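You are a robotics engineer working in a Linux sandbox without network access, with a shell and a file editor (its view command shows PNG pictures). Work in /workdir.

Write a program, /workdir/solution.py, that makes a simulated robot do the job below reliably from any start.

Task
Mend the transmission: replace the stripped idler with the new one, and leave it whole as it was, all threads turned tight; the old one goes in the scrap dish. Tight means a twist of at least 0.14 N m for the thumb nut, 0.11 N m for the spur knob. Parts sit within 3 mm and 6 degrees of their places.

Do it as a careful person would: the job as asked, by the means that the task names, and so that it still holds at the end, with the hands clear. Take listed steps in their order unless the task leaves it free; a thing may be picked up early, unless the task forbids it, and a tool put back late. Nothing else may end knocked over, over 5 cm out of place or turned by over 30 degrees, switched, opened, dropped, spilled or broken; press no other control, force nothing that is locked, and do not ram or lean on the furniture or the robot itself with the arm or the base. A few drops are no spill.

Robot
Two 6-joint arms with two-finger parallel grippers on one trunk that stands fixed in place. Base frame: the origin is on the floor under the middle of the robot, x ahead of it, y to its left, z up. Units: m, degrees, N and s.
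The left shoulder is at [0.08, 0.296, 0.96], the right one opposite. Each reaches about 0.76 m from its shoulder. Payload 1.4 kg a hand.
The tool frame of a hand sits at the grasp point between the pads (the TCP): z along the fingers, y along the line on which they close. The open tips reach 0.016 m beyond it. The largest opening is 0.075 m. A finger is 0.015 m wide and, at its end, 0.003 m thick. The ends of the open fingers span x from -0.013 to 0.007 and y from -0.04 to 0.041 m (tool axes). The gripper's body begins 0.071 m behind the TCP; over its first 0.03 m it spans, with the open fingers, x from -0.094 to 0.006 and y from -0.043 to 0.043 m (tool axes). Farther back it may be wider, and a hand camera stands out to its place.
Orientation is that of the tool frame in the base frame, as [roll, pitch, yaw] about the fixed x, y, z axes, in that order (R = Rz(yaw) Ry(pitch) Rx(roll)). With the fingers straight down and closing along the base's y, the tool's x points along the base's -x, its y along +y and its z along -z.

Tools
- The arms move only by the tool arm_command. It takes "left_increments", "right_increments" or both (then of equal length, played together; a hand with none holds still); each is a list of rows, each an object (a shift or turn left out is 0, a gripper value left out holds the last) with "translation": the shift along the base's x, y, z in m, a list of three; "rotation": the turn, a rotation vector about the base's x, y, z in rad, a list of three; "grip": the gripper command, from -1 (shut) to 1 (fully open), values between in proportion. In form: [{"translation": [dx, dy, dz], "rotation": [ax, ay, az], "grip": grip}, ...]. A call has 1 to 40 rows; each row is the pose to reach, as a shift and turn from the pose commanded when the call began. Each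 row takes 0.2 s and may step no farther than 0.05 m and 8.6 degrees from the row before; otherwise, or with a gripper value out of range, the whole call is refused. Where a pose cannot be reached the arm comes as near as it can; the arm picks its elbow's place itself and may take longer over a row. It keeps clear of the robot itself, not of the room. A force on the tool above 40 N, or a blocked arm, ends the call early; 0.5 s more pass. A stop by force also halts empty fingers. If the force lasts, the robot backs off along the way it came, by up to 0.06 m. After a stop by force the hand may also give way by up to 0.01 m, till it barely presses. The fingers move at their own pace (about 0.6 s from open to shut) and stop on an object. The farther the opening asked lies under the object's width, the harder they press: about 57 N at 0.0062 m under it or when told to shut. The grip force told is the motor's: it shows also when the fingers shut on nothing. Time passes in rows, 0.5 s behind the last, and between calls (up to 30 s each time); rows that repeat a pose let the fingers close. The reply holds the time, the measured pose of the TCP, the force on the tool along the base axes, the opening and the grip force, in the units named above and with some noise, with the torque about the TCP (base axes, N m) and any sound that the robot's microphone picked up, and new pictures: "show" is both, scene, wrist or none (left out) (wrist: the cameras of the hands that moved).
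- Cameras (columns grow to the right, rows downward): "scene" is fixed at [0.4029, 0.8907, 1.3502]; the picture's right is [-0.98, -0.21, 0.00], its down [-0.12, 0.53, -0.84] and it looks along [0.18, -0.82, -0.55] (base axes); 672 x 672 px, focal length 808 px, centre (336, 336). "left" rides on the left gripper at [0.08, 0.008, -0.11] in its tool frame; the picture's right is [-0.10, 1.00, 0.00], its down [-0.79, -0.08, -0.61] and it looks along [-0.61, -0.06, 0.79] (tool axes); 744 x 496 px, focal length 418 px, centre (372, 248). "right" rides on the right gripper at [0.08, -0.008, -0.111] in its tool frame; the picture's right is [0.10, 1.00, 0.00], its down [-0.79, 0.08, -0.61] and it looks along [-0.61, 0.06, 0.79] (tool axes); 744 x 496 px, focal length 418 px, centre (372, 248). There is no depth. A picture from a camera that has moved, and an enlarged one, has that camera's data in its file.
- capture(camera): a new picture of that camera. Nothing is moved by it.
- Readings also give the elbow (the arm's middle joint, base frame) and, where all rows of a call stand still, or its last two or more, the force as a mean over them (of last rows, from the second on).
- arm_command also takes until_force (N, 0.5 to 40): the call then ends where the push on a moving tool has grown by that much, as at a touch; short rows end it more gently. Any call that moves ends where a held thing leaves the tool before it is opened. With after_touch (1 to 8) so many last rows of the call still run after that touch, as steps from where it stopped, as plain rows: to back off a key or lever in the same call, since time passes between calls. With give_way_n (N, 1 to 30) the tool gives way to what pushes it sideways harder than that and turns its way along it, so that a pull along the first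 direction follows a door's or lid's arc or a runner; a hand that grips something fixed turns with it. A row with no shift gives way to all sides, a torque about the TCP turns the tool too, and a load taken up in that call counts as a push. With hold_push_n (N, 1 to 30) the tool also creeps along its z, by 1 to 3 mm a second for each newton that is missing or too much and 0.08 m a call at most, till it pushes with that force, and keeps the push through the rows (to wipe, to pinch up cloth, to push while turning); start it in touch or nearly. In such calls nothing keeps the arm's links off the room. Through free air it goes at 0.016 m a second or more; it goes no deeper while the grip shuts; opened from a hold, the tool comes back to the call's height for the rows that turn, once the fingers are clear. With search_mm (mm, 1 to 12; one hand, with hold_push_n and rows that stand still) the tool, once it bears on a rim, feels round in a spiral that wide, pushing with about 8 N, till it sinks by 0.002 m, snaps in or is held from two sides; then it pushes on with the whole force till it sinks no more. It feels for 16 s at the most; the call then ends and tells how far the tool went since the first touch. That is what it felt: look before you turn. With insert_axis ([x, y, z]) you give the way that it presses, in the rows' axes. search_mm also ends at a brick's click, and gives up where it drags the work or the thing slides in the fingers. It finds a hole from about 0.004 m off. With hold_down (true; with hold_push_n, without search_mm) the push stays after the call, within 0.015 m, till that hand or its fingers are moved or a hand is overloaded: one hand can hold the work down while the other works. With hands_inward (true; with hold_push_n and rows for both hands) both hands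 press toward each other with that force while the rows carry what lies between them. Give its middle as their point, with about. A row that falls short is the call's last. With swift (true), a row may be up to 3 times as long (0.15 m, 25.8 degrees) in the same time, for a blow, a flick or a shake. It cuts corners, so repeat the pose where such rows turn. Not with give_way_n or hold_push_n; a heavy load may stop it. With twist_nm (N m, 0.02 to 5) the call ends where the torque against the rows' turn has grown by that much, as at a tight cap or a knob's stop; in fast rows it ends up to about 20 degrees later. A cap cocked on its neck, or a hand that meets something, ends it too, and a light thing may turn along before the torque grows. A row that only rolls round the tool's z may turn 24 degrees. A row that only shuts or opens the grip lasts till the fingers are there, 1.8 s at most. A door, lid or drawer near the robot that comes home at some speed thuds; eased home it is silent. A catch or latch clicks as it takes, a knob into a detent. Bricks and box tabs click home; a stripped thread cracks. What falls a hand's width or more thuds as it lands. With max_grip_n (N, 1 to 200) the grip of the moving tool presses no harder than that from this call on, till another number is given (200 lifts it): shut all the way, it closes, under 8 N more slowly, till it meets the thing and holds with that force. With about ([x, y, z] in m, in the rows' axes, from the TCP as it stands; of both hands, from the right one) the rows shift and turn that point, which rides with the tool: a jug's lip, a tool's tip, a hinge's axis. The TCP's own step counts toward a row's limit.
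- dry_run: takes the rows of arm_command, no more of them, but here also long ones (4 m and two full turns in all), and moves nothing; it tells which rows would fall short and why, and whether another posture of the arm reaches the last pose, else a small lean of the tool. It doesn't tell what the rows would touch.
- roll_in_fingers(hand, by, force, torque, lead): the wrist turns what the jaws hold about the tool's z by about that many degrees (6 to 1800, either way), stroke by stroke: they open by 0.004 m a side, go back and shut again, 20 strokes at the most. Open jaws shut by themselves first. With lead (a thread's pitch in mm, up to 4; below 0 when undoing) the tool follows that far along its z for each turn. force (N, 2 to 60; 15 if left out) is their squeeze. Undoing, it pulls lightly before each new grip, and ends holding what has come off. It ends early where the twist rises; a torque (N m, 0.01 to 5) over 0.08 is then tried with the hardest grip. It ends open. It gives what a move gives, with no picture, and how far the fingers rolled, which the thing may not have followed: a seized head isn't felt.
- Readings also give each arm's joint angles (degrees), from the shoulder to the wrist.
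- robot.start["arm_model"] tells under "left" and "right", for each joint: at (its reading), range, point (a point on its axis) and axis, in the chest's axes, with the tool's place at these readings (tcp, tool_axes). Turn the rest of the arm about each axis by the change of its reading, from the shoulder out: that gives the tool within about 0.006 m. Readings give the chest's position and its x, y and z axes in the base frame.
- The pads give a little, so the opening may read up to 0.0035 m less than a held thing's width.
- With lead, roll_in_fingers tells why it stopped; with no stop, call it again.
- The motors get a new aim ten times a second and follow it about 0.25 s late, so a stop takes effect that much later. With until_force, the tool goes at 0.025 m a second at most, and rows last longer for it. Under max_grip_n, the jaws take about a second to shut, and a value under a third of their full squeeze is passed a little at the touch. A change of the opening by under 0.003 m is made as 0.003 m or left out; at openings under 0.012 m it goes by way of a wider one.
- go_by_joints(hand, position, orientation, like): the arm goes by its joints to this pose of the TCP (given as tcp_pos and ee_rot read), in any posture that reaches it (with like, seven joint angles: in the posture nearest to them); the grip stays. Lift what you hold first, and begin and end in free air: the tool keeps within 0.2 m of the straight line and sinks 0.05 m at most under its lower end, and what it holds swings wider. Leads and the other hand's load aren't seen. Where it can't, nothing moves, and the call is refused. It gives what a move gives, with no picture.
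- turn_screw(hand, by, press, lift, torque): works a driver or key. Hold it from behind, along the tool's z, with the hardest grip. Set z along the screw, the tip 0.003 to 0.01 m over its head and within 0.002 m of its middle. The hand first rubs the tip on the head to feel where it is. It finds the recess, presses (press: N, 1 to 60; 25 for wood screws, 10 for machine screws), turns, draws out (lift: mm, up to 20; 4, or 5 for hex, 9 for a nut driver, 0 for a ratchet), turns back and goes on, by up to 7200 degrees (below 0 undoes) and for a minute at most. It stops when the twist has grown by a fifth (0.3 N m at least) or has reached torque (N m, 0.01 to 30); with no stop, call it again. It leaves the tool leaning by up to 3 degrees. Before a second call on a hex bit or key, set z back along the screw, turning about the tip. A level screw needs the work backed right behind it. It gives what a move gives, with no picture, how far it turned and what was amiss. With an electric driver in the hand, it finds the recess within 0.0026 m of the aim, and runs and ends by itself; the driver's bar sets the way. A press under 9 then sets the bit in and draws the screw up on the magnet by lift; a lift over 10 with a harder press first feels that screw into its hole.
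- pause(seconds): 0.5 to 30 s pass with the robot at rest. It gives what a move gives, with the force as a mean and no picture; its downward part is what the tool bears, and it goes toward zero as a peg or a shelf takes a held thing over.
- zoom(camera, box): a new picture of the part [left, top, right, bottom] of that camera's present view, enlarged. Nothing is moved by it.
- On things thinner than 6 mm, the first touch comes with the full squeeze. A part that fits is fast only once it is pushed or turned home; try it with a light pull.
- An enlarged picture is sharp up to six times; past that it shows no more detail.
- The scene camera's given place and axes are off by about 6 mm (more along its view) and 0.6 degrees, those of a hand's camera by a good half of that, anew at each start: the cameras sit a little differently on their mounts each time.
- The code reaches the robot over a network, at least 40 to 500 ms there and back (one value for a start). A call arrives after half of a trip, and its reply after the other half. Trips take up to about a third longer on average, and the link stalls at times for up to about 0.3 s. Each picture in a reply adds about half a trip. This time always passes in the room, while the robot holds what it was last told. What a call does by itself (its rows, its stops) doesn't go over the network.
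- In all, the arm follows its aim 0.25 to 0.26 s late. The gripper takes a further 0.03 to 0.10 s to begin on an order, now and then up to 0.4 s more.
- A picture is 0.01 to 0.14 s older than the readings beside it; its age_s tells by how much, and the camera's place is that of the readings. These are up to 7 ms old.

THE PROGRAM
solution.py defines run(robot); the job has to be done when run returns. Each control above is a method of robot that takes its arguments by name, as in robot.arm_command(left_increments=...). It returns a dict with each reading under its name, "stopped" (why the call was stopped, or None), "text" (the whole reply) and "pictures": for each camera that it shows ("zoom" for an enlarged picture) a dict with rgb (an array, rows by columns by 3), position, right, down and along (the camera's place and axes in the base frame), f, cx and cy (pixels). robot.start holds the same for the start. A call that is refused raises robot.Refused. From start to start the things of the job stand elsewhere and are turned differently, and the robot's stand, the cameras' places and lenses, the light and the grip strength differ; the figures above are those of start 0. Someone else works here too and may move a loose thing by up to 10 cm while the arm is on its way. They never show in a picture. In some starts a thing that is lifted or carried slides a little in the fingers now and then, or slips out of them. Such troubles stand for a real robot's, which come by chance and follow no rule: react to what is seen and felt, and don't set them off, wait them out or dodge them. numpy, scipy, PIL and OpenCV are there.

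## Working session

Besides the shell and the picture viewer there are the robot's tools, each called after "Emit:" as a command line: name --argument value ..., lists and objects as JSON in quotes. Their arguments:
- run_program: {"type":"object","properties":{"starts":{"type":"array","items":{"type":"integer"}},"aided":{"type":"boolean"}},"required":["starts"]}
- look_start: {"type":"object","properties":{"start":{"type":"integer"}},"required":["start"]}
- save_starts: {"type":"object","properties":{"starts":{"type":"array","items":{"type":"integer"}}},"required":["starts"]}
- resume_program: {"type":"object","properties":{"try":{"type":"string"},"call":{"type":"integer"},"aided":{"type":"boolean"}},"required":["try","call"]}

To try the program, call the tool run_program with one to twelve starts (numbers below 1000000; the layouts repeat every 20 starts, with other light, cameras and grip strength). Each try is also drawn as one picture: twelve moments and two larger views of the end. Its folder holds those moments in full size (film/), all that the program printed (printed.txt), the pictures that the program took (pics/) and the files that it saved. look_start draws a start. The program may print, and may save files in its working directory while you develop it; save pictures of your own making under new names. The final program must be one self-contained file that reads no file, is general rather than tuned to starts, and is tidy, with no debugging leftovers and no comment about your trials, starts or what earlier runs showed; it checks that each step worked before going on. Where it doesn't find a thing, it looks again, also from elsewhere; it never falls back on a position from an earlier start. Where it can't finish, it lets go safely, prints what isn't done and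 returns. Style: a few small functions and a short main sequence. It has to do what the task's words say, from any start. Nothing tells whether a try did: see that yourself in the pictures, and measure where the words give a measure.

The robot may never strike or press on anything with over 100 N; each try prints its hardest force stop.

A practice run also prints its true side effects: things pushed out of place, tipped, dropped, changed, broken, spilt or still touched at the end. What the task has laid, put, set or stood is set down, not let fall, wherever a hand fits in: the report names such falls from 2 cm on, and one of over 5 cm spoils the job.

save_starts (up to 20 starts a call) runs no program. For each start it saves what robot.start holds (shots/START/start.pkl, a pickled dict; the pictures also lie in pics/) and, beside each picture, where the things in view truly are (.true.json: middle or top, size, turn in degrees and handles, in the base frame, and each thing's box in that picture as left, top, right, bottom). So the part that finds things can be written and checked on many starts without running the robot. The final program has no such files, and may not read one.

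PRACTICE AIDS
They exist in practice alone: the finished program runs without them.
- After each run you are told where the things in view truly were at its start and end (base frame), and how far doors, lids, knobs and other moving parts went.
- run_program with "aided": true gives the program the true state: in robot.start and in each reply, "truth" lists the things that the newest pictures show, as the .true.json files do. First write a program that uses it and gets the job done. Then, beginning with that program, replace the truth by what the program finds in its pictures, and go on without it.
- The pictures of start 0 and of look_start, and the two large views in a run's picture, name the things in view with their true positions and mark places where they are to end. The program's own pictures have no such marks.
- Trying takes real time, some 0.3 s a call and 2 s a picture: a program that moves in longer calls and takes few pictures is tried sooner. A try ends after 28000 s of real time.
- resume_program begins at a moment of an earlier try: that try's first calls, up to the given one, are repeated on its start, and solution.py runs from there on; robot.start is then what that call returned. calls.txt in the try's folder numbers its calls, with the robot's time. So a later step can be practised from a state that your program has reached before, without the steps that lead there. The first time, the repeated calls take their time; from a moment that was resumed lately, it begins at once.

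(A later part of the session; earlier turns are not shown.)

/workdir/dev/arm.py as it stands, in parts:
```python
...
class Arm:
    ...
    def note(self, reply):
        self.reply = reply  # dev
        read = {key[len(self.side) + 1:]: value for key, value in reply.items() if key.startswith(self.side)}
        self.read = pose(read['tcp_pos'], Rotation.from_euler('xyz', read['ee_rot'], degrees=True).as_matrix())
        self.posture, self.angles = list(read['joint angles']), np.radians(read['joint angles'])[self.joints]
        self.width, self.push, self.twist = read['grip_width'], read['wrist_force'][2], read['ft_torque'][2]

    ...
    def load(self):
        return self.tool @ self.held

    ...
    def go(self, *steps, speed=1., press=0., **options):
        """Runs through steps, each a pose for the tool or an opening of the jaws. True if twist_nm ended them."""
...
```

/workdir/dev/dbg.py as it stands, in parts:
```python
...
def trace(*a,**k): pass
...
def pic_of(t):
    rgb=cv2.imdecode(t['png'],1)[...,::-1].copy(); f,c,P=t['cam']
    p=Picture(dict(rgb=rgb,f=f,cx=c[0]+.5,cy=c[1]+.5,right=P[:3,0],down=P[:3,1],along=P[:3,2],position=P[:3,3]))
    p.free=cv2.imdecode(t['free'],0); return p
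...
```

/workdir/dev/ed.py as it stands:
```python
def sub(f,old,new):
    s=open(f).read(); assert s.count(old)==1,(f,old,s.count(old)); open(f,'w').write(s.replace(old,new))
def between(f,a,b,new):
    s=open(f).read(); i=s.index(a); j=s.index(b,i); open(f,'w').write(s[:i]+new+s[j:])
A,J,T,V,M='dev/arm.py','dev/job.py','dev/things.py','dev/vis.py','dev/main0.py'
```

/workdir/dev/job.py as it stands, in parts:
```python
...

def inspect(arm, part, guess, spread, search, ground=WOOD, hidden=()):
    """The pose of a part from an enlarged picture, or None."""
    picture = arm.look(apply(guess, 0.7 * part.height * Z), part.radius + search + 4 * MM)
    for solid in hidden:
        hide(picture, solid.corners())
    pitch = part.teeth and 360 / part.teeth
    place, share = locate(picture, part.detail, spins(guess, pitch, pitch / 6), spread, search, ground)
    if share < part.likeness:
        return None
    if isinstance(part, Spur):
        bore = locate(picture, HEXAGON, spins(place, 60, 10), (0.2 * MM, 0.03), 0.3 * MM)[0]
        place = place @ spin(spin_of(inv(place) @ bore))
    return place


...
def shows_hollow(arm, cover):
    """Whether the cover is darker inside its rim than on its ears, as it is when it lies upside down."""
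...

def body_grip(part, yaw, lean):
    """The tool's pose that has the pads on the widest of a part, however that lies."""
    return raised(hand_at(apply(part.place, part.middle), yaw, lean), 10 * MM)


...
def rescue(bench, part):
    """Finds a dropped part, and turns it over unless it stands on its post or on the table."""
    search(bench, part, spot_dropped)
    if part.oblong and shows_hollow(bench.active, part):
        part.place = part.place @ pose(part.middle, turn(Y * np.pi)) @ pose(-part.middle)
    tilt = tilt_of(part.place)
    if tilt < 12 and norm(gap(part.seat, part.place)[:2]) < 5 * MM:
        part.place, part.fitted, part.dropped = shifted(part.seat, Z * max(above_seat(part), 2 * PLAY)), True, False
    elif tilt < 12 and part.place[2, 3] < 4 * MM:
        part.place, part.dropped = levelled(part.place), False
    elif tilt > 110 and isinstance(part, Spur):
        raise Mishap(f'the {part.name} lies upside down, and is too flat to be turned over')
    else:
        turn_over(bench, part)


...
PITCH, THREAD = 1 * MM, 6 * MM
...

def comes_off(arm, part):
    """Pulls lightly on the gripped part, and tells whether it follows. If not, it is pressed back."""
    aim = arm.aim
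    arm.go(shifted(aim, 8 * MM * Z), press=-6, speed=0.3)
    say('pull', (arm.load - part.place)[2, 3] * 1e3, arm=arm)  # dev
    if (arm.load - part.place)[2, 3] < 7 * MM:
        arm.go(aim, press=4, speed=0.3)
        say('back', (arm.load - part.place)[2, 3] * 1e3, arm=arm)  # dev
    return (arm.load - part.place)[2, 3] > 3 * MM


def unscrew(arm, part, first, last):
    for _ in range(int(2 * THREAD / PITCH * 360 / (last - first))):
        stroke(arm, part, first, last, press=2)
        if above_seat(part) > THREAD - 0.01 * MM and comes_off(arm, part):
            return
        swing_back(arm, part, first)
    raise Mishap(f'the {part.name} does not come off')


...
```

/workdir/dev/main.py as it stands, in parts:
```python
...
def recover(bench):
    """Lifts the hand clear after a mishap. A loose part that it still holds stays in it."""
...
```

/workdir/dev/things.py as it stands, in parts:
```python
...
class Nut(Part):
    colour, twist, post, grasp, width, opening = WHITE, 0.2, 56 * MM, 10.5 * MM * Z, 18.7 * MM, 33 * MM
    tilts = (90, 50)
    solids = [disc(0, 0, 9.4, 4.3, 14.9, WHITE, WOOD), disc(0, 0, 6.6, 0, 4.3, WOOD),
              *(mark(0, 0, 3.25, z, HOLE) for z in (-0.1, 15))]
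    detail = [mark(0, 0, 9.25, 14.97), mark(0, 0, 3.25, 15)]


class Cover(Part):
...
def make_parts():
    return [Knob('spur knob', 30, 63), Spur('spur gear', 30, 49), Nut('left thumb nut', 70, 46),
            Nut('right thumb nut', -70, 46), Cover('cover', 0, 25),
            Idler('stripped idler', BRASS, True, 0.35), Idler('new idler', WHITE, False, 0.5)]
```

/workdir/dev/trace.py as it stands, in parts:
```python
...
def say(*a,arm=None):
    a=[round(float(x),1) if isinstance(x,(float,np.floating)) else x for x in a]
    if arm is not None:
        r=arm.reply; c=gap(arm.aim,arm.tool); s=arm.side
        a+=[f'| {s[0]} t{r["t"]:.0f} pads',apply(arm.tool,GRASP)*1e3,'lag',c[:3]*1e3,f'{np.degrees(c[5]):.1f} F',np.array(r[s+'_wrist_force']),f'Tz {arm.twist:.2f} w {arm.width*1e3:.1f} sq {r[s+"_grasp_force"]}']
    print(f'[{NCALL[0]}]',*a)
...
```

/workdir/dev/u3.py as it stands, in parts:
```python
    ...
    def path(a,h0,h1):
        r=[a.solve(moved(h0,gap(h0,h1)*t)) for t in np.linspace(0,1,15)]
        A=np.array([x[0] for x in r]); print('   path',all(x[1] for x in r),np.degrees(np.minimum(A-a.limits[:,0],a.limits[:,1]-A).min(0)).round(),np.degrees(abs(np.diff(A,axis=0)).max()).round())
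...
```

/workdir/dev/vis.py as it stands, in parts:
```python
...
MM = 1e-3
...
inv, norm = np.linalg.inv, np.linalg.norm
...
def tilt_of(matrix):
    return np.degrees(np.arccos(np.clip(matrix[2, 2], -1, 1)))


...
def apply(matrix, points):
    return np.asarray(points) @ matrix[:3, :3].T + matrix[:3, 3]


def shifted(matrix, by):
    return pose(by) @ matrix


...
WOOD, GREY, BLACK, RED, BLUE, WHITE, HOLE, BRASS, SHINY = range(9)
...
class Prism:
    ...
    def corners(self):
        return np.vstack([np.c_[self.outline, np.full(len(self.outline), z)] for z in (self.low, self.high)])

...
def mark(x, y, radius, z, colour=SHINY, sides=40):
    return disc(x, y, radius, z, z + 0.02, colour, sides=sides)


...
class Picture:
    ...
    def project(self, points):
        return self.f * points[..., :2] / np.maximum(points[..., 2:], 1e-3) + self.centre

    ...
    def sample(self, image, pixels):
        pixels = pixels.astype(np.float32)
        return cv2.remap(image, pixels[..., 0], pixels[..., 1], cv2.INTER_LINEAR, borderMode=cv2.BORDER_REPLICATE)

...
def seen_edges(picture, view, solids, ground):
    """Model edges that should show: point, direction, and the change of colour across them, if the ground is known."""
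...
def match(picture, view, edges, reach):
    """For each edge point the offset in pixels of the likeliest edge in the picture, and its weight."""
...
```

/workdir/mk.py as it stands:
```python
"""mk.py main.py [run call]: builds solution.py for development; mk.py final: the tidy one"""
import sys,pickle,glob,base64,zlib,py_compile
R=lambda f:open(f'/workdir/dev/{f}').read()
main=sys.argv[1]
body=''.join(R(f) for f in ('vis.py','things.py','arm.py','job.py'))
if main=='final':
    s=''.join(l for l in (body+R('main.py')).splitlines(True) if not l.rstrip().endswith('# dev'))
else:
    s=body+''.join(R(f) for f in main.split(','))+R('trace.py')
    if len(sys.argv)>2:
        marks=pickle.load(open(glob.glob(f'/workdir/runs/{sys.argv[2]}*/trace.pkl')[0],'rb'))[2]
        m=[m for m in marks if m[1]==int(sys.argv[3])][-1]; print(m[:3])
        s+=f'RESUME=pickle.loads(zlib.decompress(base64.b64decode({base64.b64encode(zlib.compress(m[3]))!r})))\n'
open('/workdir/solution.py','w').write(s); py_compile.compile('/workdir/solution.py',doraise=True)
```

```bash
cd /workdir && grep -H " fits .* 1[78][0-9] " runs/*/log.txt | cut -c1-190 | head -30; cat > dev/u11.py <<'E'
import sys; sys.path.insert(0,'/workdir/dev')
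from dbg import *
from collections import defaultdict
parts=make_parts(); S=defaultdict(list)
sig=lambda ss:(len(ss),round(np.ptp(ss[0]['outline'][:,0]),4),round(ss[0]['high'],4),ss[0]['top'])
names={sig([vars(s) for s in p.detail]):p.name for p in parts}
for d in sorted(glob.glob('/workdir/runs/0[4-7]*/trace.pkl')):
    TR=pickle.load(open(d,'rb'))[0]
    for i,t in enumerate(TR):
        n=names.get(sig(t['solids']))
        if n and t['ground']!=SHINY: S[n].append((round(t['share'],2),d[14:26],i))
for n,v in S.items():
    print(n,len(v),np.histogram([x[0] for x in v],bins=np.arange(0,1.11,0.1))[0])
    if 'nut' in n or 'knob' in n: print([x for x in sorted(v) if 0.35<x[0]<0.75])
E
python3 dev/u11.py; ls dev/x*.py | xargs grep -l -i "drop" ; cat dev/drop.py | head -40
```

```text
runs/037_start60/log.txt:[150] fits [-105.4   -3.4    8.2] 2 38; [-108.1   -2.5   10.8] 77 27; [-108.    -2.5   10.7] 77 26; [-108.4   -2.4   11.1] 179 26; [-107.5   -2.7   13. ] 112 26;
runs/037_start60/log.txt:[493] fits [-11.8 -97.6  22.9] 1 42; [  -4.7 -100.5    9.2] 4 31; [-12.6 -97.5  24.2] 179 29; [  -4.3 -101.     9.1] 177 27; [-15.7 -97.1  29.8] 101 20;
runs/037_start60/log.txt:[527] fits [-119.9   -8.1   13.3] 1 53; [-125.6   -6.3   22. ] 6 36; [-116.1  -10.3    7. ] 84 34; [-124.6   -6.6   20.4] 174 33; [-117.    -9.5    8.5] 90 31;
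runs/037_start60/log.txt:[556] fits [-164.5   96.2   12. ] 0 55; [-169.8   96.7   19.8] 1 46; [-164.    96.1   11. ] 91 35; [-170.2   96.6   20.2] 174 32; [-162.9   96.8    9.5] 98 29;
runs/037_start60/log.txt:[585] fits [-118.5  -23.4   11.7] 1 52; [-118.9  -23.3   12.3] 178 35; [-124.2  -21.7   20.3] 174 33; [-125.6  -21.3   22.4] 7 32; [-118.4  -23.3   10.9] 89 28;
runs/037_start60/log.txt:[616] fits [-165.8  -21.8   13.7] 1 54; [-167.8  -21.3   16.5] 174 34; [-170.9  -20.2   21.1] 173 31; [-171.6  -20.    22.1] 7 29; [-177.8  -16.4   32.7] 95 26;
runs/037_start60/log.txt:[645] fits [-164.9   96.4   13.1] 1 55; [-168.8   96.5   18.6] 1 51; [-170.5   96.5   21.2] 173 36; [-165.7   96.3   14.2] 175 30; [-175.5   95.9   30.6] 91 25;
runs/037_start60/log.txt:[675] fits [-119.8  -23.8   12.7] 1 52; [-124.6  -22.4   19.6] 2 38; [-125.4  -22.2   20.8] 173 37; [-120.6  -23.8   13.5] 178 32; [-118.2  -24.7    9.7] 92 30;
runs/037_start60/log.txt:[708] fits [-198.    66.6   17.7] 1 52; [-194.7   66.2   12.8] 1 52; [-195.    66.1   13.2] 179 30; [-193.7   67.3   11.3] 101 29; [-200.3   66.7   20.9] 174 29;
runs/037_start60/log.txt:[743] fits [-119.1  -21.9   13. ] 1 55; [-122.9  -20.6   18.9] 1 49; [-124.   -20.3   20.4] 173 33; [-119.7  -21.7   14.2] 175 31; [-116.4  -23.1    8.5] 92 29;
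runs/037_start60/log.txt:[775] fits [-161.5  -23.4   11.4] 1 51; [-167.6  -21.4   20.4] 6 37; [-161.7  -23.4   10.8] 93 37; [-167.3  -21.6   20.1] 174 34; [-161.7  -26.    10.9] 100 33;
runs/037_start60/log.txt:[807] fits [-163.1   98.    13. ] 1 56; [-169.2   98.1   21.5] 7 36; [-160.2   97.6    8.4] 90 34; [-168.2   98.1   20.2] 174 32; [-164.   98.   14.] 179 32;
runs/037_start60/log.txt:[839] fits [-117.2  -21.6   13.3] 1 50; [-121.3  -20.4   19.2] 0 45; [-122.2  -20.1   20.7] 173 35; [-117.9  -21.5   14.2] 175 32; [-115.1  -22.6    9.3] 92 30;
runs/037_start60/log.txt:[878] fits [-192.6   68.    13.7] 1 53; [-195.6   68.1   17.7] 0 51; [-198.3   68.3   21.9] 173 32; [-189.9   65.4   10.4] 101 29; [-188.5   68.2    8.7] 83 29;
runs/037_start60/log.txt:[911] fits [-117.4  -23.5   13.4] 1 56; [-120.1  -22.7   17.6] 1 50; [-122.   -22.1   20.4] 173 34; [-118.5  -23.3   15.1] 174 32; [-126.4  -21.7   28. ] 89 30;
runs/037_start60/log.txt:[944] fits [-163.7  -22.8   13.1] 1 57; [-169.   -21.    21.4] 1 34; [-162.   -23.4   10.5] 93 31; [-165.4  -22.2   15.7] 175 30; [ -82.4 -230.5   39. ] 92 27;
runs/037_start60/log.txt:[973] fits [-165.    97.4   14.4] 1 48; [-170.2   97.6   21.8] 173 35; [-165.8   97.4   15.5] 175 35; [-161.6   96.8    9. ] 90 34; [-170.2   97.6   21.8] 7 31;
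runs/037_start60/log.txt:[1003] fits [-117.2  -23.7   13.2] 1 51; [-121.1  -22.4   19.3] 1 49; [-118.5  -23.4   15.4] 175 33; [-122.1  -22.1   20.7] 173 33; [-113.1  -26.5    7.8] 96 28;
runs/037_start60/log.txt:[1040] fits [-163.8  -22.8   12.1] 0 51; [-168.4  -21.4   19.5] 1 40; [-163.7  -22.7   11.9] 178 30; [-162.6  -22.8   10.3] 91 29; [-162.1  -23.7    9.5] 92 29;
runs/037_start60/log.txt:[1078] fits [-165.4   98.    12. ] 1 57; [-170.2   98.1   19.1] 0 46; [-166.5   98.1   13.4] 179 34; [-171.3   98.3   20.7] 173 31; [-161.9   98.1    6.2] 91 29;
runs/037_start60/log.txt:[1109] fits [-115.8  -23.7   11.9] 1 59; [-119.5  -22.6   17.3] 0 49; [-121.2  -22.    20.1] 173 35; [-114.4  -24.9    8.6] 88 35; [-115.3  -24.5   10.6] 99 33;
runs/037_start60/log.txt:[1145] fits [-162.8  -22.8   14. ] 0 53; [-167.   -21.3   20.4] 173 35; [-163.7  -22.5   15.4] 179 33; [-168.1  -20.9   22.2] 7 31; [-159.9  -26.     9.6] 101 29;
runs/037_start60/log.txt:[1175] fits [-163.7   97.8   11.9] 1 59; [-168.6   98.1   19.1] 1 48; [-169.8   98.2   20.9] 174 36; [-161.6   97.5    8.5] 90 31; [-164.1   97.7   12.7] 179 29;
runs/037_start60/log.txt:[1211] fits [-116.9  -22.5   13.5] 1 53; [-121.6  -21.    20.6] 173 35; [-115.9  -22.4   11.8] 97 34; [-117.5  -22.3   14.6] 175 33; [-126.5  -20.4   29.9] 95 32;
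runs/037_start60/log.txt:[1246] fits [-158.4  -24.    12.5] 1 50; [-162.9  -22.6   19.6] 1 45; [-157.   -24.8    9.4] 89 37; [-163.8  -22.3   20.8] 174 33; [-159.9  -23.6   14.6] 180 29;
runs/037_start61/log.txt:[171] fits [-16.3  -0.3  53.2] 179 51;
runs/037_start61/log.txt:[222] fits [ -85.9 -118.     0.9] 179 34; [ -92.8 -122.5   17.9] 162 30; [ -90.6 -121.    12.3] 18 27;
runs/037_start61/log.txt:[283] fits [-112.5 -131.9    1.9] 179 35; [-119.4 -136.5   18.3] 162 26;
runs/037_start62/log.txt:[113] fits [-79.8 -29.    3.9] 179 32; [-83.4 -24.9  13.2] 18 28; [-81.6 -26.7   8.8] 108 18; [-88.1 -19.4  25.9] 153 17;
runs/037_start63/log.txt:[124] fits [-168.5  -59.    17.3] 179 23; [-169.2  -58.4   19.7] 177 21;
new idler 184 [ 1  2  0  0  0  1  0  0 84 96  0]
spur knob 317 [  1   0   0   1   0   0   0  25  62 228   0]
[(np.float64(0.36), '040_start64/', 126), (np.float64(0.72), '055_start143', 99), (np.float64(0.73), '040_start69/', 121), (np.float64(0.73), '041_start76/', 142), (np.float64(0.74), '040_start62/', 19), (np.float64(0.74), '057_start140', 17)]
spur gear 232 [  1   0   0   0   0   0   0   0  69 162   0]
right thumb nut 709 [  8   8  11  12   6   2   3   0  69 432 158]
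[(np.float64(0.36), '040_start63/', 33), (np.float64(0.36), '041_start75/', 68), (np.float64(0.36), '072_start170', 53), (np.float64(0.37), '040_start61/', 34), (np.float64(0.38), '040_start61/', 41), (np.float64(0.38), '041_start76/', 54), (np.float64(0.39), '040_start60/', 42), (np.float64(0.4), '041_start70/', 56), (np.float64(0.43), '040_start70/', 89), (np.float64(0.43), '041_start75/', 41), (np.float64(0.43), '041_start79/', 83), (np.float64(0.44), '057_start140', 71), (np.float64(0.45), '041_start79/', 74), (np.float64(0.5), '041_start79/', 91), (np.float64(0.54), '041_start61/', 45), (np.float64(0.66), '041_start74/', 74), (np.float64(0.67), '040_start60/', 52), (np.float64(0.67), '041_start72/', 44)]
stripped idler 156 [ 1  0  0 10 11 17 90 27  0  0  0]
cover 553 [  4   2   4   5   3   2   2  37 167 222 105]
dev/x12.py
dev/x16.py
dev/x17.py
dev/x22.py


# ---- dev: lets carried things fall on purpose, to practise the recovery
import random
DROP=dict(p=0.25,n=0,rng=None,armed=None,part=None,steps=set(),most=3)
_go=Arm.go
def _dropping_go(self,*steps,speed=1.,press=0.,**options):
    d=DROP; part=self.part
    if d['rng'] is None: d['rng']=random.Random(int(abs(self.robot.start['left_tcp_pos'][0])*1e6+self.f*1e3)+NCALL[0]+SALT)
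    rng=d['rng']
    if part is not d['part']:
        d['part']=part; d['armed']=rng.uniform(0.0,0.16) if part and rng.random()<d['p'] and d['n']<d['most'] and STEP[0] not in d['steps'] and not part.dropped else None
    if part and not part.fitted and d['armed'] is not None and not press and not options and all(np.ndim(s) for s in steps):
        last=self.aim
        for i,s in enumerate(steps):
            way=gap(last,s); L=norm(way[:3])*(min(apply(s,GRASP)[2],apply(last,GRASP)[2])>0.06)
            if L>d['armed']:
                at=moved(last,way*d['armed']/L); d['armed']=None; d['n']+=1; d['steps'].add(STEP[0])
                _go(self,*steps[:i],at,speed=speed)
                say('DROP',part.name,self.load[:3,3]*1e3)
                self.part=None
                _go(self,part.width+0.006,moved(at,way*min(0.01/L,1)),self.aim,SHUT,SHUT)
                self.part=part
                self.robot.capture(camera='scene'); truths(part.name[-3:])
                raise Mishap('drop')
            d['armed']-=L; last=s
    return _go(self,*steps,speed=speed,press=press,**options)
Arm.go=_dropping_go
SALT=3
```

```bash
cd /workdir && cat > /tmp/e.py <<'E'
import sys; sys.path.insert(0,'dev')
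from ed import *
between(J,'def comes_off','def unscrew','''def comes_off(arm, part):
    """Pulls lightly on the gripped part, and tells whether it follows. If not, it is pressed back on its thread."""
    aim = arm.aim
    for _ in range(3):
        arm.go(shifted(aim, 8 * MM * Z), press=-6, speed=0.3)
        say('pull', (arm.load - part.place)[2, 3] * 1e3, arm=arm)  # dev
        if (arm.load - part.place)[2, 3] > 7 * MM:
            return True
        arm.go(aim, press=4, speed=0.3)
        say('back', (arm.load - part.place)[2, 3] * 1e3, arm=arm)  # dev
        if (arm.load - part.place)[2, 3] < 1.2 * MM:  # any higher, it has come free late and stands on the post's tip
            break
    return False


''')
sub(J,'''def body_grip(''','''def is_deceptive(arm, part):
    """Whether a part that seems upright lies upside down. The cover and the nuts have much the same outline then."""
    if isinstance(part, Nut) and tilt_of(part.place) < 12:
        return inspect(arm, part, part.place, (4 * MM, 0.04), 4 * MM, SHINY) is None
    return isinstance(part, Cover) and shows_hollow(arm, part)


def body_grip(''')
sub(J,'    if part.oblong and shows_hollow(bench.active, part):','    if is_deceptive(bench.active, part):')
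sub(T,'    tilts = (90, 50)','    likeness, tilts = 0.65, (90, 50)')
E
python3 /tmp/e.py; cat > dev/x24.py <<'E'

def resumed(bench):
    arm = bench.left; arm.note(arm.robot.start); arm.command, arm.aim = arm.read, arm.tool
    arm.lean = 20; nut = bench.parts[3]; nut.place = shifted(nut.seat, THREAD * Z)
    recover(bench)
def plan(bench, _plan=plan):
    p = _plan(bench)
    return p[:7] + [('resumed', resumed)] + p[7:8]
E
python3 mk.py main.py,x24.py 074 200
```

```text
('step 7', 200, 7)
```

Emit:
resume_program --try "073_start172" --call 254 --aided true

```text
start 172: the program ran to its end; ended at 818 s after 128 calls; force stops 0; side effects: none; picture: runs/079_start172/film.png
truly, at the start (base frame, m): idler middle [0.247, 0.083, 0.749], turned -60.0 degrees; transmission cover middle [0.41, 0.202, 0.775], turned -90.0 degrees; spur gear middle [0.41, 0.232, 0.796], turned -90.0 degrees; thumb nut middle [0.41, 0.272, 0.793], turned -90.0 degrees; thumb nut middle [0.41, 0.132, 0.793], turned -90.0 degrees; spur knob middle [0.41, 0.232, 0.81], turned -90.0 degrees; gear scrap top [0.389, -0.059, 0.744], turned -88.0 degrees; scrap dish middle [0.389, -0.059, 0.752], turned -88.0 degrees
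truly, at the end (base frame, m): top gear middle [0.41, 0.232, 0.78], turned -89.0 degrees; idler middle [0.247, 0.083, 0.749], turned -60.0 degrees; transmission cover middle [0.41, 0.202, 0.775], turned -90.0 degrees; spur gear middle [0.303, 0.187, 0.747], turned -75.0 degrees; thumb nut middle [0.32, 0.297, 0.747], turned 43.0 degrees; thumb nut middle [0.26, 0.249, 0.747], turned 64.0 degrees; spur knob middle [0.308, 0.253, 0.747], turned 165.0 degrees; gear scrap top [0.389, -0.059, 0.744], turned -88.0 degrees
[216] MISHAP the fingers missed the right thumb nut 
[289] MISHAP the right thumb nut could not be picked up 
[317] MISHAP? not made out in hand right thumb nut
```

```bash
cd /workdir && grep -vE "^\[[0-9]+\] #" runs/079_start172/log.txt | cut -c1-220; ls runs/079_start172/pics | grep png | tr '\n' ' '
```

```text
[200] == step 7
[203] == step 8
[203] take hold right thumb nut 20 [-90, -75, -60, -45, -30, -15, 0, 15, 30, 45]
   truth thumb nut [-90.  95.   7.] 43.0 0; thumb nut [ -40. -182.    7.] 50.0 180;
[210] height: not seen right thumb nut
[216] grip right thumb nut | l t666 pads [  0.2 -69.8  62.5] lag [ 0.9 -0.9  2.6] 0.0 F [1.4 0.1 2.4] Tz -0.05 w 0.0 sq 5.7
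Trouble: the fingers missed the right thumb nut
[216] MISHAP the fingers missed the right thumb nut | l t666 pads [  0.2 -69.8  62.5] lag [ 0.9 -0.9  2.6] 0.0 F [1.4 0.1 2.4] Tz -0.05 w 0.0 sq 5.7
   truth idler [-163. -119.    9.] -60.0 0; transmission cover [ 0.  0. 35.] -90.0 0; spur gear [-107.  -15.    7.] -75.0 0; thumb nut [-90.  95.   7.] 43.0 0; thumb nut [ -40. -182.    7.] 50.0 180; spur knob [-102.   5
[221] == recovered
[221] pick right thumb nut left 20 -15.0
[226] found right thumb nut [ -40.8 -180.6    0. ] 0.0 0.0 err [-0.8  1.4  0.5] yaw 50.0 tilt 180
[226] pick right thumb nut left 20 -90.0
[231] found right thumb nut [ -41.7 -180.3    0. ] -0.0 0.0 err [-1.7  1.7  0.5] yaw 50.0 tilt 180
[231] pick right thumb nut left 20 -90.0
[233] swing [ 0.4  1.6 -0.4]
[238] found right thumb nut [ -41.9 -180.3    0. ] -0.0 0.0 err [-1.9  1.7  0.5] yaw 50.0 tilt 180
[238] pick right thumb nut left 20 -90.0
[240] swing [1.1 1.1 0.4]
[245] found right thumb nut [ -41.7 -180.1    0. ] -0.0 0.0 err [-1.7  1.9  0.5] yaw 50.0 tilt 180
[245] pick right thumb nut left 20 -90.0
[250] found right thumb nut [ -41.7 -180.2    0. ] -0.0 0.0 err [-1.7  1.8  0.5] yaw 50.0 tilt 180
[250] pick right thumb nut left 20 -90.0
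[252] swing [ 1.   1.3 -0.2]
[257] found right thumb nut [ -41.7 -180.1    0. ] -0.0 0.0 err [-1.7  1.9  0.5] yaw 50.0 tilt 180
[257] pick right thumb nut left 20 -90.0
[262] found right thumb nut [ -42.  -180.1    0. ] -0.0 0.0 err [-2.   1.9  0.5] yaw 50.0 tilt 180
[262] pick right thumb nut left 20 -90.0
[267] found right thumb nut [ -42. -180.    0.] -0.0 0.0 err [-2.   2.   0.5] yaw 50.0 tilt 180
[267] pick right thumb nut left 20 -90.0
[269] swing [ 0.8  1.2 -0.7]
[274] found right thumb nut [ -41.7 -180.     0. ] -0.0 0.0 err [-1.7  2.   0.5] yaw 50.0 tilt 180
[274] pick right thumb nut left 20 -90.0
[279] found right thumb nut [ -41.8 -180.1    0. ] -0.0 0.0 err [-1.8  1.9  0.5] yaw 50.0 tilt 180
[279] pick right thumb nut left 20 -90.0
[284] found right thumb nut [ -41.5 -180.1    0. ] -0.0 0.0 err [-1.5  1.9  0.5] yaw 50.0 tilt 180
[284] pick right thumb nut left 20 -90.0
[289] found right thumb nut [ -41.9 -180.     0. ] -0.0 0.0 err [-1.9  2.   0.5] yaw 50.0 tilt 180
Trouble: the right thumb nut could not be picked up
[289] MISHAP the right thumb nut could not be picked up | l t770 pads [-111.1 -134.9  172. ] lag [-0.1 -0.6 -1.4] -0.2 F [ 2.1 -1.5 -0.2] Tz -0.04 w 32.9 sq 0.1
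   truth top gear [ 0. 30. 40.] -89.0 0; idler [-163. -119.    9.] -60.0 0; transmission cover [ 0.  0. 35.] -90.0 0; spur gear [-107.  -15.    7.] -75.0 0; thumb nut [-90.  95.   7.] 43.0 0; thumb nut [ -40. -182.    7.
[294] == recovered
[294] pick right thumb nut left 20 -90.0
[299] found right thumb nut [ -42.  -179.9    0. ] -0.0 0.0 err [-2.   2.1  0.5] yaw 50.0 tilt 180
[299] pick right thumb nut left 20 -90.0
[301] seen right thumb nut [ 0.6 -0.2 -3.4  0.1  0.1  0. ] err [-1.3  1.9 -2.9] yaw 50.0 tilt 180
[314] grip right thumb nut | l t800 pads [ -40.8 -181.1    7.5] lag [ 4.1 -3.3  3.7] -0.1 F [-0.3  0.   1.9] Tz -0.04 w 18.6 sq 49.4
[315] == holding right thumb nut
[317] MISHAP? not made out in hand right thumb nut
[318] park right thumb nut [-150.   50.    0.] -75.0 35.2
[325] down right thumb nut [-149.8   49.8   -1.4] [13.4  8.8  4.7  0.8 -1.5 -2.2] | l t812 pads [-149.5   48.8    9.4] lag [ 0.3 -0.2  1.9] 0.2 F [-0.1 -1.1  4. ] Tz 0.05 w 18.6 sq 49.1
306_left.png 307_zoom.png 308_zoom.png 309_zoom.png 310_zoom.png 311_zoom.png 318_left.png 319_scene.png 324_zoom.png 326_left.png 327_zoom.png 329_zoom.png 331_left.png 332_zoom.png 334_zoom.png 336_zoom.png 338_left.png 339_zoom.png 341_zoom.png 343_zoom.png 346_left.png 347_zoom.png 349_zoom.png 351_left.png 352_zoom.png 354_zoom.png 356_zoom.png 358_left.png 359_zoom.png 361_zoom.png 363_left.png 364_zoom.png 366_zoom.png 368_left.png 369_zoom.png 372_zoom.png 374_zoom.png 376_left.png 377_zoom.png 379_zoom.png 381_left.png 382_zoom.png 384_zoom.png 386_left.png 387_zoom.png 389_zoom.png 391_left.png 392_zoom.png 393_left.png 394_scene.png 399_zoom.png 401_left.png 402_zoom.png 404_zoom.png 420_zoom.png 421_left.png 
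```

```bash
cd /workdir && cat > dev/u12.py <<'E'
import sys; sys.path.insert(0,'/workdir/dev')
from dbg import *
nut=make_parts()[2]
RING=np.array([[(r*np.cos(a),r*np.sin(a),15) for a in np.radians(range(0,360,8))] for r in np.arange(4.4,8.3,0.3)])*MM
def rough(p,view):
    f=p.sample(p.features,p.project(apply(view,RING)))
    return np.median(np.ptp(f,axis=0).max(1)), np.median(np.ptp(f[...,0],axis=0))
def bore(p,view):
    e=seen_edges(p,view,nut.detail[1:],SHINY)
    if not len(e): return 0
    at,n,off,w=match(p,view,e,3); return np.mean((w>.3)&(abs(off)<1.5))
R={0:[],1:[]}
for d in sorted(glob.glob('/workdir/runs/0[4-7]*/trace.pkl')):
    TR=pickle.load(open(d,'rb'))[0]
    for i,t in enumerate(TR):
        if len(t['solids'])==2 and abs(np.ptp(t['solids'][0]['outline'][:,0])-0.0185)<1e-4 and t['share']>0.45:
            p=pic_of(t); R[int('079_' in d)].append((t['share'],*rough(p,t['view']),bore(p,t['view']),d[14:26],i))
for k in R:
    print(k,len(R[k])); print(np.percentile([u[:4] for u in R[k]],[0,1,10,50,90,99,100],axis=0))
f=lambda u:print(np.array(u[:4]),u[4:])
for u in sorted(R[0],key=lambda u:-u[1])[:14]: f(u)
print()
for u in sorted(R[1],key=lambda u:u[1])[:6]: f(u)
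E
python3 dev/u12.py
```

```text
0 664
[[0.5  0.01 0.01 0.  ]
 [0.82 0.01 0.01 0.85]
 [0.89 0.02 0.02 1.  ]
 [0.98 0.03 0.03 1.  ]
 [1.   0.05 0.05 1.  ]
 [1.   0.12 0.12 1.  ]
 [1.   0.19 0.19 1.  ]]
1 26
[[0.6  0.68 0.68 0.17]
 [0.6  0.69 0.68 0.17]
 [0.61 0.73 0.7  0.19]
 [0.68 0.83 0.79 0.24]
 [0.8  0.87 0.87 0.3 ]
 [0.81 0.9  0.9  0.33]
 [0.81 0.9  0.9  0.33]]
[0.95 0.19 0.19 1.  ] ('041_start60/', 36)
[0.87 0.19 0.19 0.97] ('052_start61/', 116)
[0.5  0.15 0.15 0.61] ('041_start79/', 91)
[0.95 0.14 0.14 1.  ] ('052_start64/', 91)
[0.94 0.14 0.14 1.  ] ('052_start61/', 101)
[0.99 0.12 0.12 1.  ] ('052_start66/', 78)
[1.   0.12 0.12 1.  ] ('052_start69/', 101)
[0.82 0.11 0.11 0.67] ('052_start64/', 92)
[0.96 0.11 0.11 1.  ] ('052_start69/', 102)
[1.   0.11 0.11 1.  ] ('053_start72/', 96)
[1.   0.11 0.11 1.  ] ('051_start128', 51)
[0.94 0.1  0.1  0.85] ('041_start79/', 102)
[0.98 0.1  0.1  1.  ] ('052_start61/', 115)
[0.96 0.1  0.1  1.  ] ('040_start68/', 35)

[0.63 0.68 0.68 0.27] ('079_start172', 37)
[0.69 0.71 0.7  0.31] ('079_start172', 9)
[0.61 0.72 0.7  0.24] ('079_start172', 47)
[0.6  0.73 0.68 0.21] ('079_start172', 15)
[0.64 0.75 0.74 0.3 ] ('079_start172', 67)
[0.6  0.76 0.76 0.24] ('079_start172', 21)
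```

```bash
cd /workdir && cat > /tmp/e.py <<'E'
import sys; sys.path.insert(0,'dev')
from ed import *
sub(T,'''    detail = [mark(0, 0, 9.25, 14.97), mark(0, 0, 3.25, 15)]
''','''    detail = [mark(0, 0, 9.25, 14.97), mark(0, 0, 3.25, 15)]
    face = np.array([mark(0, 0, radius, 15).corners() for radius in np.arange(4.4, 8.3, 0.3)])
''')
sub(J,'''def inspect(arm''','''def shows_face(picture, place):
    """Whether a nut at this place shows its plain top, and not the collar of its underside."""
    lightness = picture.sample(picture.features[..., 0], picture.project(apply(inv(picture.pose) @ place, Nut.face)))
    return np.median(np.ptp(lightness, axis=0)) < 0.3


def inspect(arm''')
sub(J,'    if share < part.likeness:','    if share < part.likeness or isinstance(part, Nut) and not shows_face(picture, place):')
E
python3 /tmp/e.py; python3 mk.py main.py,x24.py 074 200
```

```text
('step 7', 200, 7)
```

Emit:
resume_program --try "073_start172" --call 254 --aided true

```text
start 172: the program ran to its end; ended at 860 s after 175 calls; force stops 0; side effects: none; picture: runs/080_start172/film.png
truly, at the start (base frame, m): idler middle [0.247, 0.083, 0.749], turned -60.0 degrees; transmission cover middle [0.41, 0.202, 0.775], turned -90.0 degrees; spur gear middle [0.41, 0.232, 0.796], turned -90.0 degrees; thumb nut middle [0.41, 0.272, 0.793], turned -90.0 degrees; thumb nut middle [0.41, 0.132, 0.793], turned -90.0 degrees; spur knob middle [0.41, 0.232, 0.81], turned -90.0 degrees; gear scrap top [0.389, -0.059, 0.744], turned -88.0 degrees; scrap dish middle [0.389, -0.059, 0.752], turned -88.0 degrees
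truly, at the end (base frame, m): top gear middle [0.41, 0.232, 0.78], turned -75.0 degrees; idler middle [0.217, 0.097, 0.749], turned -54.0 degrees; transmission cover middle [0.409, 0.202, 0.775], turned -90.0 degrees; spur gear middle [0.303, 0.187, 0.747], turned -75.0 degrees; thumb nut middle [0.259, 0.077, 0.747], turned 38.0 degrees; spur knob middle [0.308, 0.253, 0.747], turned 165.0 degrees; gear scrap top [0.399, -0.053, 0.744], turned -80.0 degrees; scrap dish middle [0.399, -0.053, 0.752], turned -80.0 degrees; leaflet middle [0.734, 0.148, 0.873], turned -91.0 degrees
hort 
[357] text: left hand out of reach, approached as far as the arm can: row 1 (row 1: the arm would me
[357] MISHAP the left arm fell short 
[361] text: left hand out of reach, approached as far as the arm can: row 1 (row 1: the arm would me
[361] MISHAP the left arm fell short 
[365] text: left hand out of reach, approached as far as the arm can: row 1 (row 1: the arm would me
[365] MISHAP the left arm fell short 
[369] text: left hand out of reach, approached as far as the arm can: row 1 (row 1: the arm would me
[369] MISHAP the left arm fell short 
[373] text: left hand out of reach, approached as far as the arm can: row 1 (row 1: the arm would me
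[373] MISHAP the left arm fell short
```

```bash
cd /workdir && grep -vE "^\[[0-9]+\] #" runs/080_start172/log.txt | cut -c1-240
```

```text
[200] == step 7
[203] == step 8
[203] take hold right thumb nut 20 [-90, -75, -60, -45, -30, -15, 0, 15, 30, 45]
[205] swing [0.7 1.5 0. ]
   truth thumb nut [-90.  95.   7.] 43.0 0; thumb nut [ -40. -182.    7.] 50.0 180;
[212] height: not seen right thumb nut
[219] grip right thumb nut | l t668 pads [ -0.4 -69.9  63. ] lag [-0.7  0.1  1.8] 0.1 F [0.6 0.2 0.1] Tz -0.04 w 0.0 sq 5.7
Trouble: the fingers missed the right thumb nut
[219] MISHAP the fingers missed the right thumb nut | l t668 pads [ -0.4 -69.9  63. ] lag [-0.7  0.1  1.8] 0.1 F [0.6 0.2 0.1] Tz -0.04 w 0.0 sq 5.7
   truth idler [-163. -119.    9.] -60.0 0; transmission cover [ 0.  0. 35.] -90.0 0; spur gear [-107.  -15.    7.] -75.0 0; thumb nut [-90.  95.   7.] 43.0 0; thumb nut [ -40. -182.    7.] 50.0 180; spur knob [-102.   51.    7.] 165.0 0; s
[224] == recovered
[224] pick right thumb nut left 20 -15.0
[259] swing [ 0.   1.3 -1.1]
Trouble: the right thumb nut was not found
[266] MISHAP the right thumb nut was not found | r t741 pads [ 101.4 -522.6  174.2] lag [ 0.6 -2.1  1.4] 0.0 F [-3.4  0.6 -0.9] Tz 0.02 w 75.0 sq 0.1
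   truth top gear [ 0. 30. 40.] -89.0 0; idler [-163. -119.    9.] -60.0 0; transmission cover [ 0.  0. 35.] -90.0 0; spur gear [-107.  -15.    7.] -75.0 0; thumb nut [-90.  95.   7.] 43.0 0; thumb nut [ -40. -182.    7.] 50.0 180; spur kno
[271] == recovered
[276] fits
[281] fits [-3.2 17.9 61.3] 169 19;
[281] found right thumb nut [-2.5 19.7 70.7] 178.8 168.7 err [ 87.  -76.7  56.3] yaw 43.0 tilt 0
[281] turn over right thumb nut left 70 40 -30
[284] close up [-5.3 25.5 60.2] 156.7 [19] err [ 84.9 -68.7  55.1] yaw 43.0 tilt 0
[290] body grip | l t782 pads [-1.9 25.5 57. ] lag [ 3.6 -1.6 -0.1] -0.1 F [ 1.3 -0.4 -0.2] Tz 0.00 w 9.0 sq 47.4
[292] STOPPED stopped in row 6 (left hand): the held thing left the tool; the commanded pose is now the measured one
Trouble: the left arm stopped in row 6 (left hand): the held thing left the tool; the commanded pose is now the measured one
[292] MISHAP the left arm stopped in row 6 (left hand): the held thing left the tool; the commanded pose is now the measured one | l t787 pads [-66.5  35.6 114.9] lag [0. 0. 0.] 0.0 F [-1.2 -0.5  0.1] Tz 0.00 w 0.6 sq 0.0
   truth top gear [ 0. 30. 40.] -75.0 0; idler [-163. -119.    9.] -60.0 0; transmission cover [-1.  0. 35.] -90.0 0; spur gear [-107.  -15.    7.] -75.0 0; thumb nut [-90.  95.   7.] 43.0 0; spur knob [-102.   51.    7.] 165.0 0; scrap dis
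[297] == recovered
[302] fits [ -40.2 -182.5    5.8] 179 34; [ -40.9 -181.3    6.1] 175 25; [ -42.8 -178.6   12.4] 47 19; [ -43.1 -178.    11.6] 26 19; [ -43.5 -181.4   11.4] 55 19;
[302] found right thumb nut [ -40.  -182.4   15.4] -178.1 178.5 err [-0.2 -0.5  0.9] yaw 50.0 tilt 180
[302] turn over right thumb nut left 20 40 -30
[304] close up [ -38.  -182.1    6.6] 178.1 [51, 51, 51] err [1.9 0.  1.7] yaw 50.0 tilt 180
[328] text: left hand out of reach, approached as far as the arm can: row 1 (row 1: the arm would meet the robot's body; short by 0.009 m and 0.0 degrees)
Trouble: the left arm fell short
[328] MISHAP the left arm fell short | l t830 pads [ -33.6 -184.1   28.1] lag [0. 0. 0.] -0.0 F [ 0.6 -2.2 13.8] Tz -0.05 w 34.7 sq 0.7
[329] swing [ 0.4  2.2 -0. ]
   truth top gear [ 0. 30. 40.] -75.0 0; idler [-193. -105.    9.] -54.0 0; transmission cover [-1.  0. 35.] -90.0 0; spur gear [-107.  -15.    7.] -75.0 0; thumb nut [-90.  95.   7.] 43.0 0; thumb nut [-151. -125.    7.] 38.0 180; spur kno
[334] text: left hand out of reach, approached as far as the arm can: row 1 (row 1: the arm would meet the robot's body; short by 0.006 m and 0.0 degrees)
Trouble: the left arm fell short
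[334] MISHAP the left arm fell short | l t835 pads [ -56.1 -151.6    9.6] lag [0. 0. 0.] -0.0 F [ 0.1 -0.1 10.5] Tz 0.04 w 46.5 sq 0.1
   truth top gear [ 0. 30. 40.] -75.0 0; idler [-193. -105.    9.] -54.0 0; transmission cover [-1.  0. 35.] -90.0 0; spur gear [-107.  -15.    7.] -75.0 0; thumb nut [-90.  95.   7.] 43.0 0; thumb nut [-151. -125.    7.] 38.0 180; spur kno
[338] text: left hand out of reach, approached as far as the arm can: row 1 (row 1: the arm would meet the robot's body; short by 0.007 m and 0.0 degrees)
Trouble: the left arm fell short
[338] MISHAP the left arm fell short | l t837 pads [ -58.4 -147.7   11.3] lag [0. 0. 0.] -0.0 F [-0.1 -0.3 10.6] Tz -0.01 w 58.3 sq 0.0
   truth top gear [ 0. 30. 40.] -75.0 0; idler [-193. -105.    9.] -54.0 0; transmission cover [-1.  0. 35.] -90.0 0; spur gear [-107.  -15.    7.] -75.0 0; thumb nut [-90.  95.   7.] 43.0 0; thumb nut [-151. -125.    7.] 38.0 180; spur kno
[342] text: left hand out of reach, approached as far as the arm can: row 1 (row 1: the arm would meet the robot's body; short by 0.006 m and 0.0 degrees)
Trouble: the left arm fell short
[342] MISHAP the left arm fell short | l t840 pads [ -59.4 -143.1   12.7] lag [0. 0. 0.] 0.0 F [-1.4  0.7 13.7] Tz -0.08 w 70.1 sq 0.1
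   truth top gear [ 0. 30. 40.] -75.0 0; idler [-193. -105.    9.] -54.0 0; transmission cover [-1.  0. 35.] -90.0 0; spur gear [-107.  -15.    7.] -75.0 0; thumb nut [-90.  95.   7.] 43.0 0; thumb nut [-151. -125.    7.] 38.0 180; spur kno
Not done: take off the right thumb nut
FAILED at step 8
[346] text: left hand out of reach, approached as far as the arm can: row 1 (row 1: the arm would meet the robot's body; short by 0.006 m and 0.0 degrees)
Trouble: the left arm fell short
[346] MISHAP the left arm fell short | l t843 pads [ -60.  -141.2   13.3] lag [0. 0. 0.] -0.0 F [-1.   0.2 14. ] Tz -0.06 w 74.7 sq 0.0
   truth top gear [ 0. 30. 40.] -75.0 0; idler [-193. -105.    9.] -54.0 0; transmission cover [-1.  0. 35.] -90.0 0; spur gear [-107.  -15.    7.] -75.0 0; thumb nut [-90.  95.   7.] 43.0 0; thumb nut [-151. -125.    7.] 38.0 180; spur kno
[349] text: left hand out of reach, approached as far as the arm can: row 1 (row 1: the arm would meet the robot's body; short by 0.031 m and 0.0 degrees)
Trouble: the left arm fell short
[349] MISHAP the left arm fell short | l t844 pads [ -60.  -141.1   13.3] lag [0. 0. 0.] 0.0 F [-0.9  0.5 12.5] Tz -0.04 w 74.7 sq 0.0
   truth top gear [ 0. 30. 40.] -75.0 0; idler [-193. -105.    9.] -54.0 0; transmission cover [-1.  0. 35.] -90.0 0; spur gear [-107.  -15.    7.] -75.0 0; thumb nut [-90.  95.   7.] 43.0 0; thumb nut [-151. -125.    7.] 38.0 180; spur kno
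[353] text: left hand out of reach, approached as far as the arm can: row 1 (row 1: the arm would meet the robot's body; short by 0.006 m and 0.0 degrees)
Trouble: the left arm fell short
[353] MISHAP the left arm fell short | l t847 pads [ -60.  -141.1   13.3] lag [0. 0. 0.] 0.0 F [-0.8  0.6 12.5] Tz -0.06 w 74.7 sq 0.1
   truth top gear [ 0. 30. 40.] -75.0 0; idler [-193. -105.    9.] -54.0 0; transmission cover [-1.  0. 35.] -90.0 0; spur gear [-107.  -15.    7.] -75.0 0; thumb nut [-90.  95.   7.] 43.0 0; thumb nut [-151. -125.    7.] 38.0 180; spur kno
[357] text: left hand out of reach, approached as far as the arm can: row 1 (row 1: the arm would meet the robot's body; short by 0.006 m and 0.0 degrees)
Trouble: the left arm fell short
[357] MISHAP the left arm fell short | l t850 pads [ -60.  -141.1   13.3] lag [0. 0. 0.] 0.0 F [-1.1  1.6 12.8] Tz -0.01 w 74.7 sq 0.1
   truth top gear [ 0. 30. 40.] -75.0 0; idler [-193. -105.    9.] -54.0 0; transmission cover [-1.  0. 35.] -90.0 0; spur gear [-107.  -15.    7.] -75.0 0; thumb nut [-90.  95.   7.] 43.0 0; thumb nut [-151. -125.    7.] 38.0 180; spur kno
[361] text: left hand out of reach, approached as far as the arm can: row 1 (row 1: the arm would meet the robot's body; short by 0.005 m and 0.0 degrees)
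Trouble: the left arm fell short
[361] MISHAP the left arm fell short | l t852 pads [ -60.  -141.1   13.3] lag [0. 0. 0.] 0.0 F [-0.5  1.  13.3] Tz 0.00 w 74.7 sq 0.1
   truth top gear [ 0. 30. 40.] -75.0 0; idler [-193. -105.    9.] -54.0 0; transmission cover [-1.  0. 35.] -90.0 0; spur gear [-107.  -15.    7.] -75.0 0; thumb nut [-90.  95.   7.] 43.0 0; thumb nut [-151. -125.    7.] 38.0 180; spur kno
[365] text: left hand out of reach, approached as far as the arm can: row 1 (row 1: the arm would meet the robot's body; short by 0.006 m and 0.0 degrees)
Trouble: the left arm fell short
[365] MISHAP the left arm fell short | l t854 pads [ -60.  -141.2   13.3] lag [0. 0. 0.] 0.0 F [-1.3  0.6 13. ] Tz -0.06 w 74.7 sq 0.1
   truth top gear [ 0. 30. 40.] -75.0 0; idler [-193. -105.    9.] -54.0 0; transmission cover [-1.  0. 35.] -90.0 0; spur gear [-107.  -15.    7.] -75.0 0; thumb nut [-90.  95.   7.] 43.0 0; thumb nut [-151. -125.    7.] 38.0 180; spur kno
[369] text: left hand out of reach, approached as far as the arm can: row 1 (row 1: the arm would meet the robot's body; short by 0.005 m and 0.0 degrees)
Trouble: the left arm fell short
[369] MISHAP the left arm fell short | l t857 pads [ -60.  -141.2   13.3] lag [0. 0. 0.] 0.0 F [-0.9  0.6 12.6] Tz -0.05 w 74.7 sq 0.1
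   truth top gear [ 0. 30. 40.] -75.0 0; idler [-193. -105.    9.] -54.0 0; transmission cover [-1.  0. 35.] -90.0 0; spur gear [-107.  -15.    7.] -75.0 0; thumb nut [-90.  95.   7.] 43.0 0; thumb nut [-151. -125.    7.] 38.0 180; spur kno
[373] text: left hand out of reach, approached as far as the arm can: row 1 (row 1: the arm would meet the robot's body; short by 0.006 m and 0.0 degrees)
Trouble: the left arm fell short
[373] MISHAP the left arm fell short | l t860 pads [ -60.  -141.2   13.3] lag [0. 0. 0.] 0.0 F [-1.   0.8 13.2] Tz -0.04 w 74.7 sq 0.0
   truth top gear [ 0. 30. 40.] -75.0 0; idler [-193. -105.    9.] -54.0 0; transmission cover [-1.  0. 35.] -90.0 0; spur gear [-107.  -15.    7.] -75.0 0; thumb nut [-90.  95.   7.] 43.0 0; thumb nut [-151. -125.    7.] 38.0 180; spur kno
```

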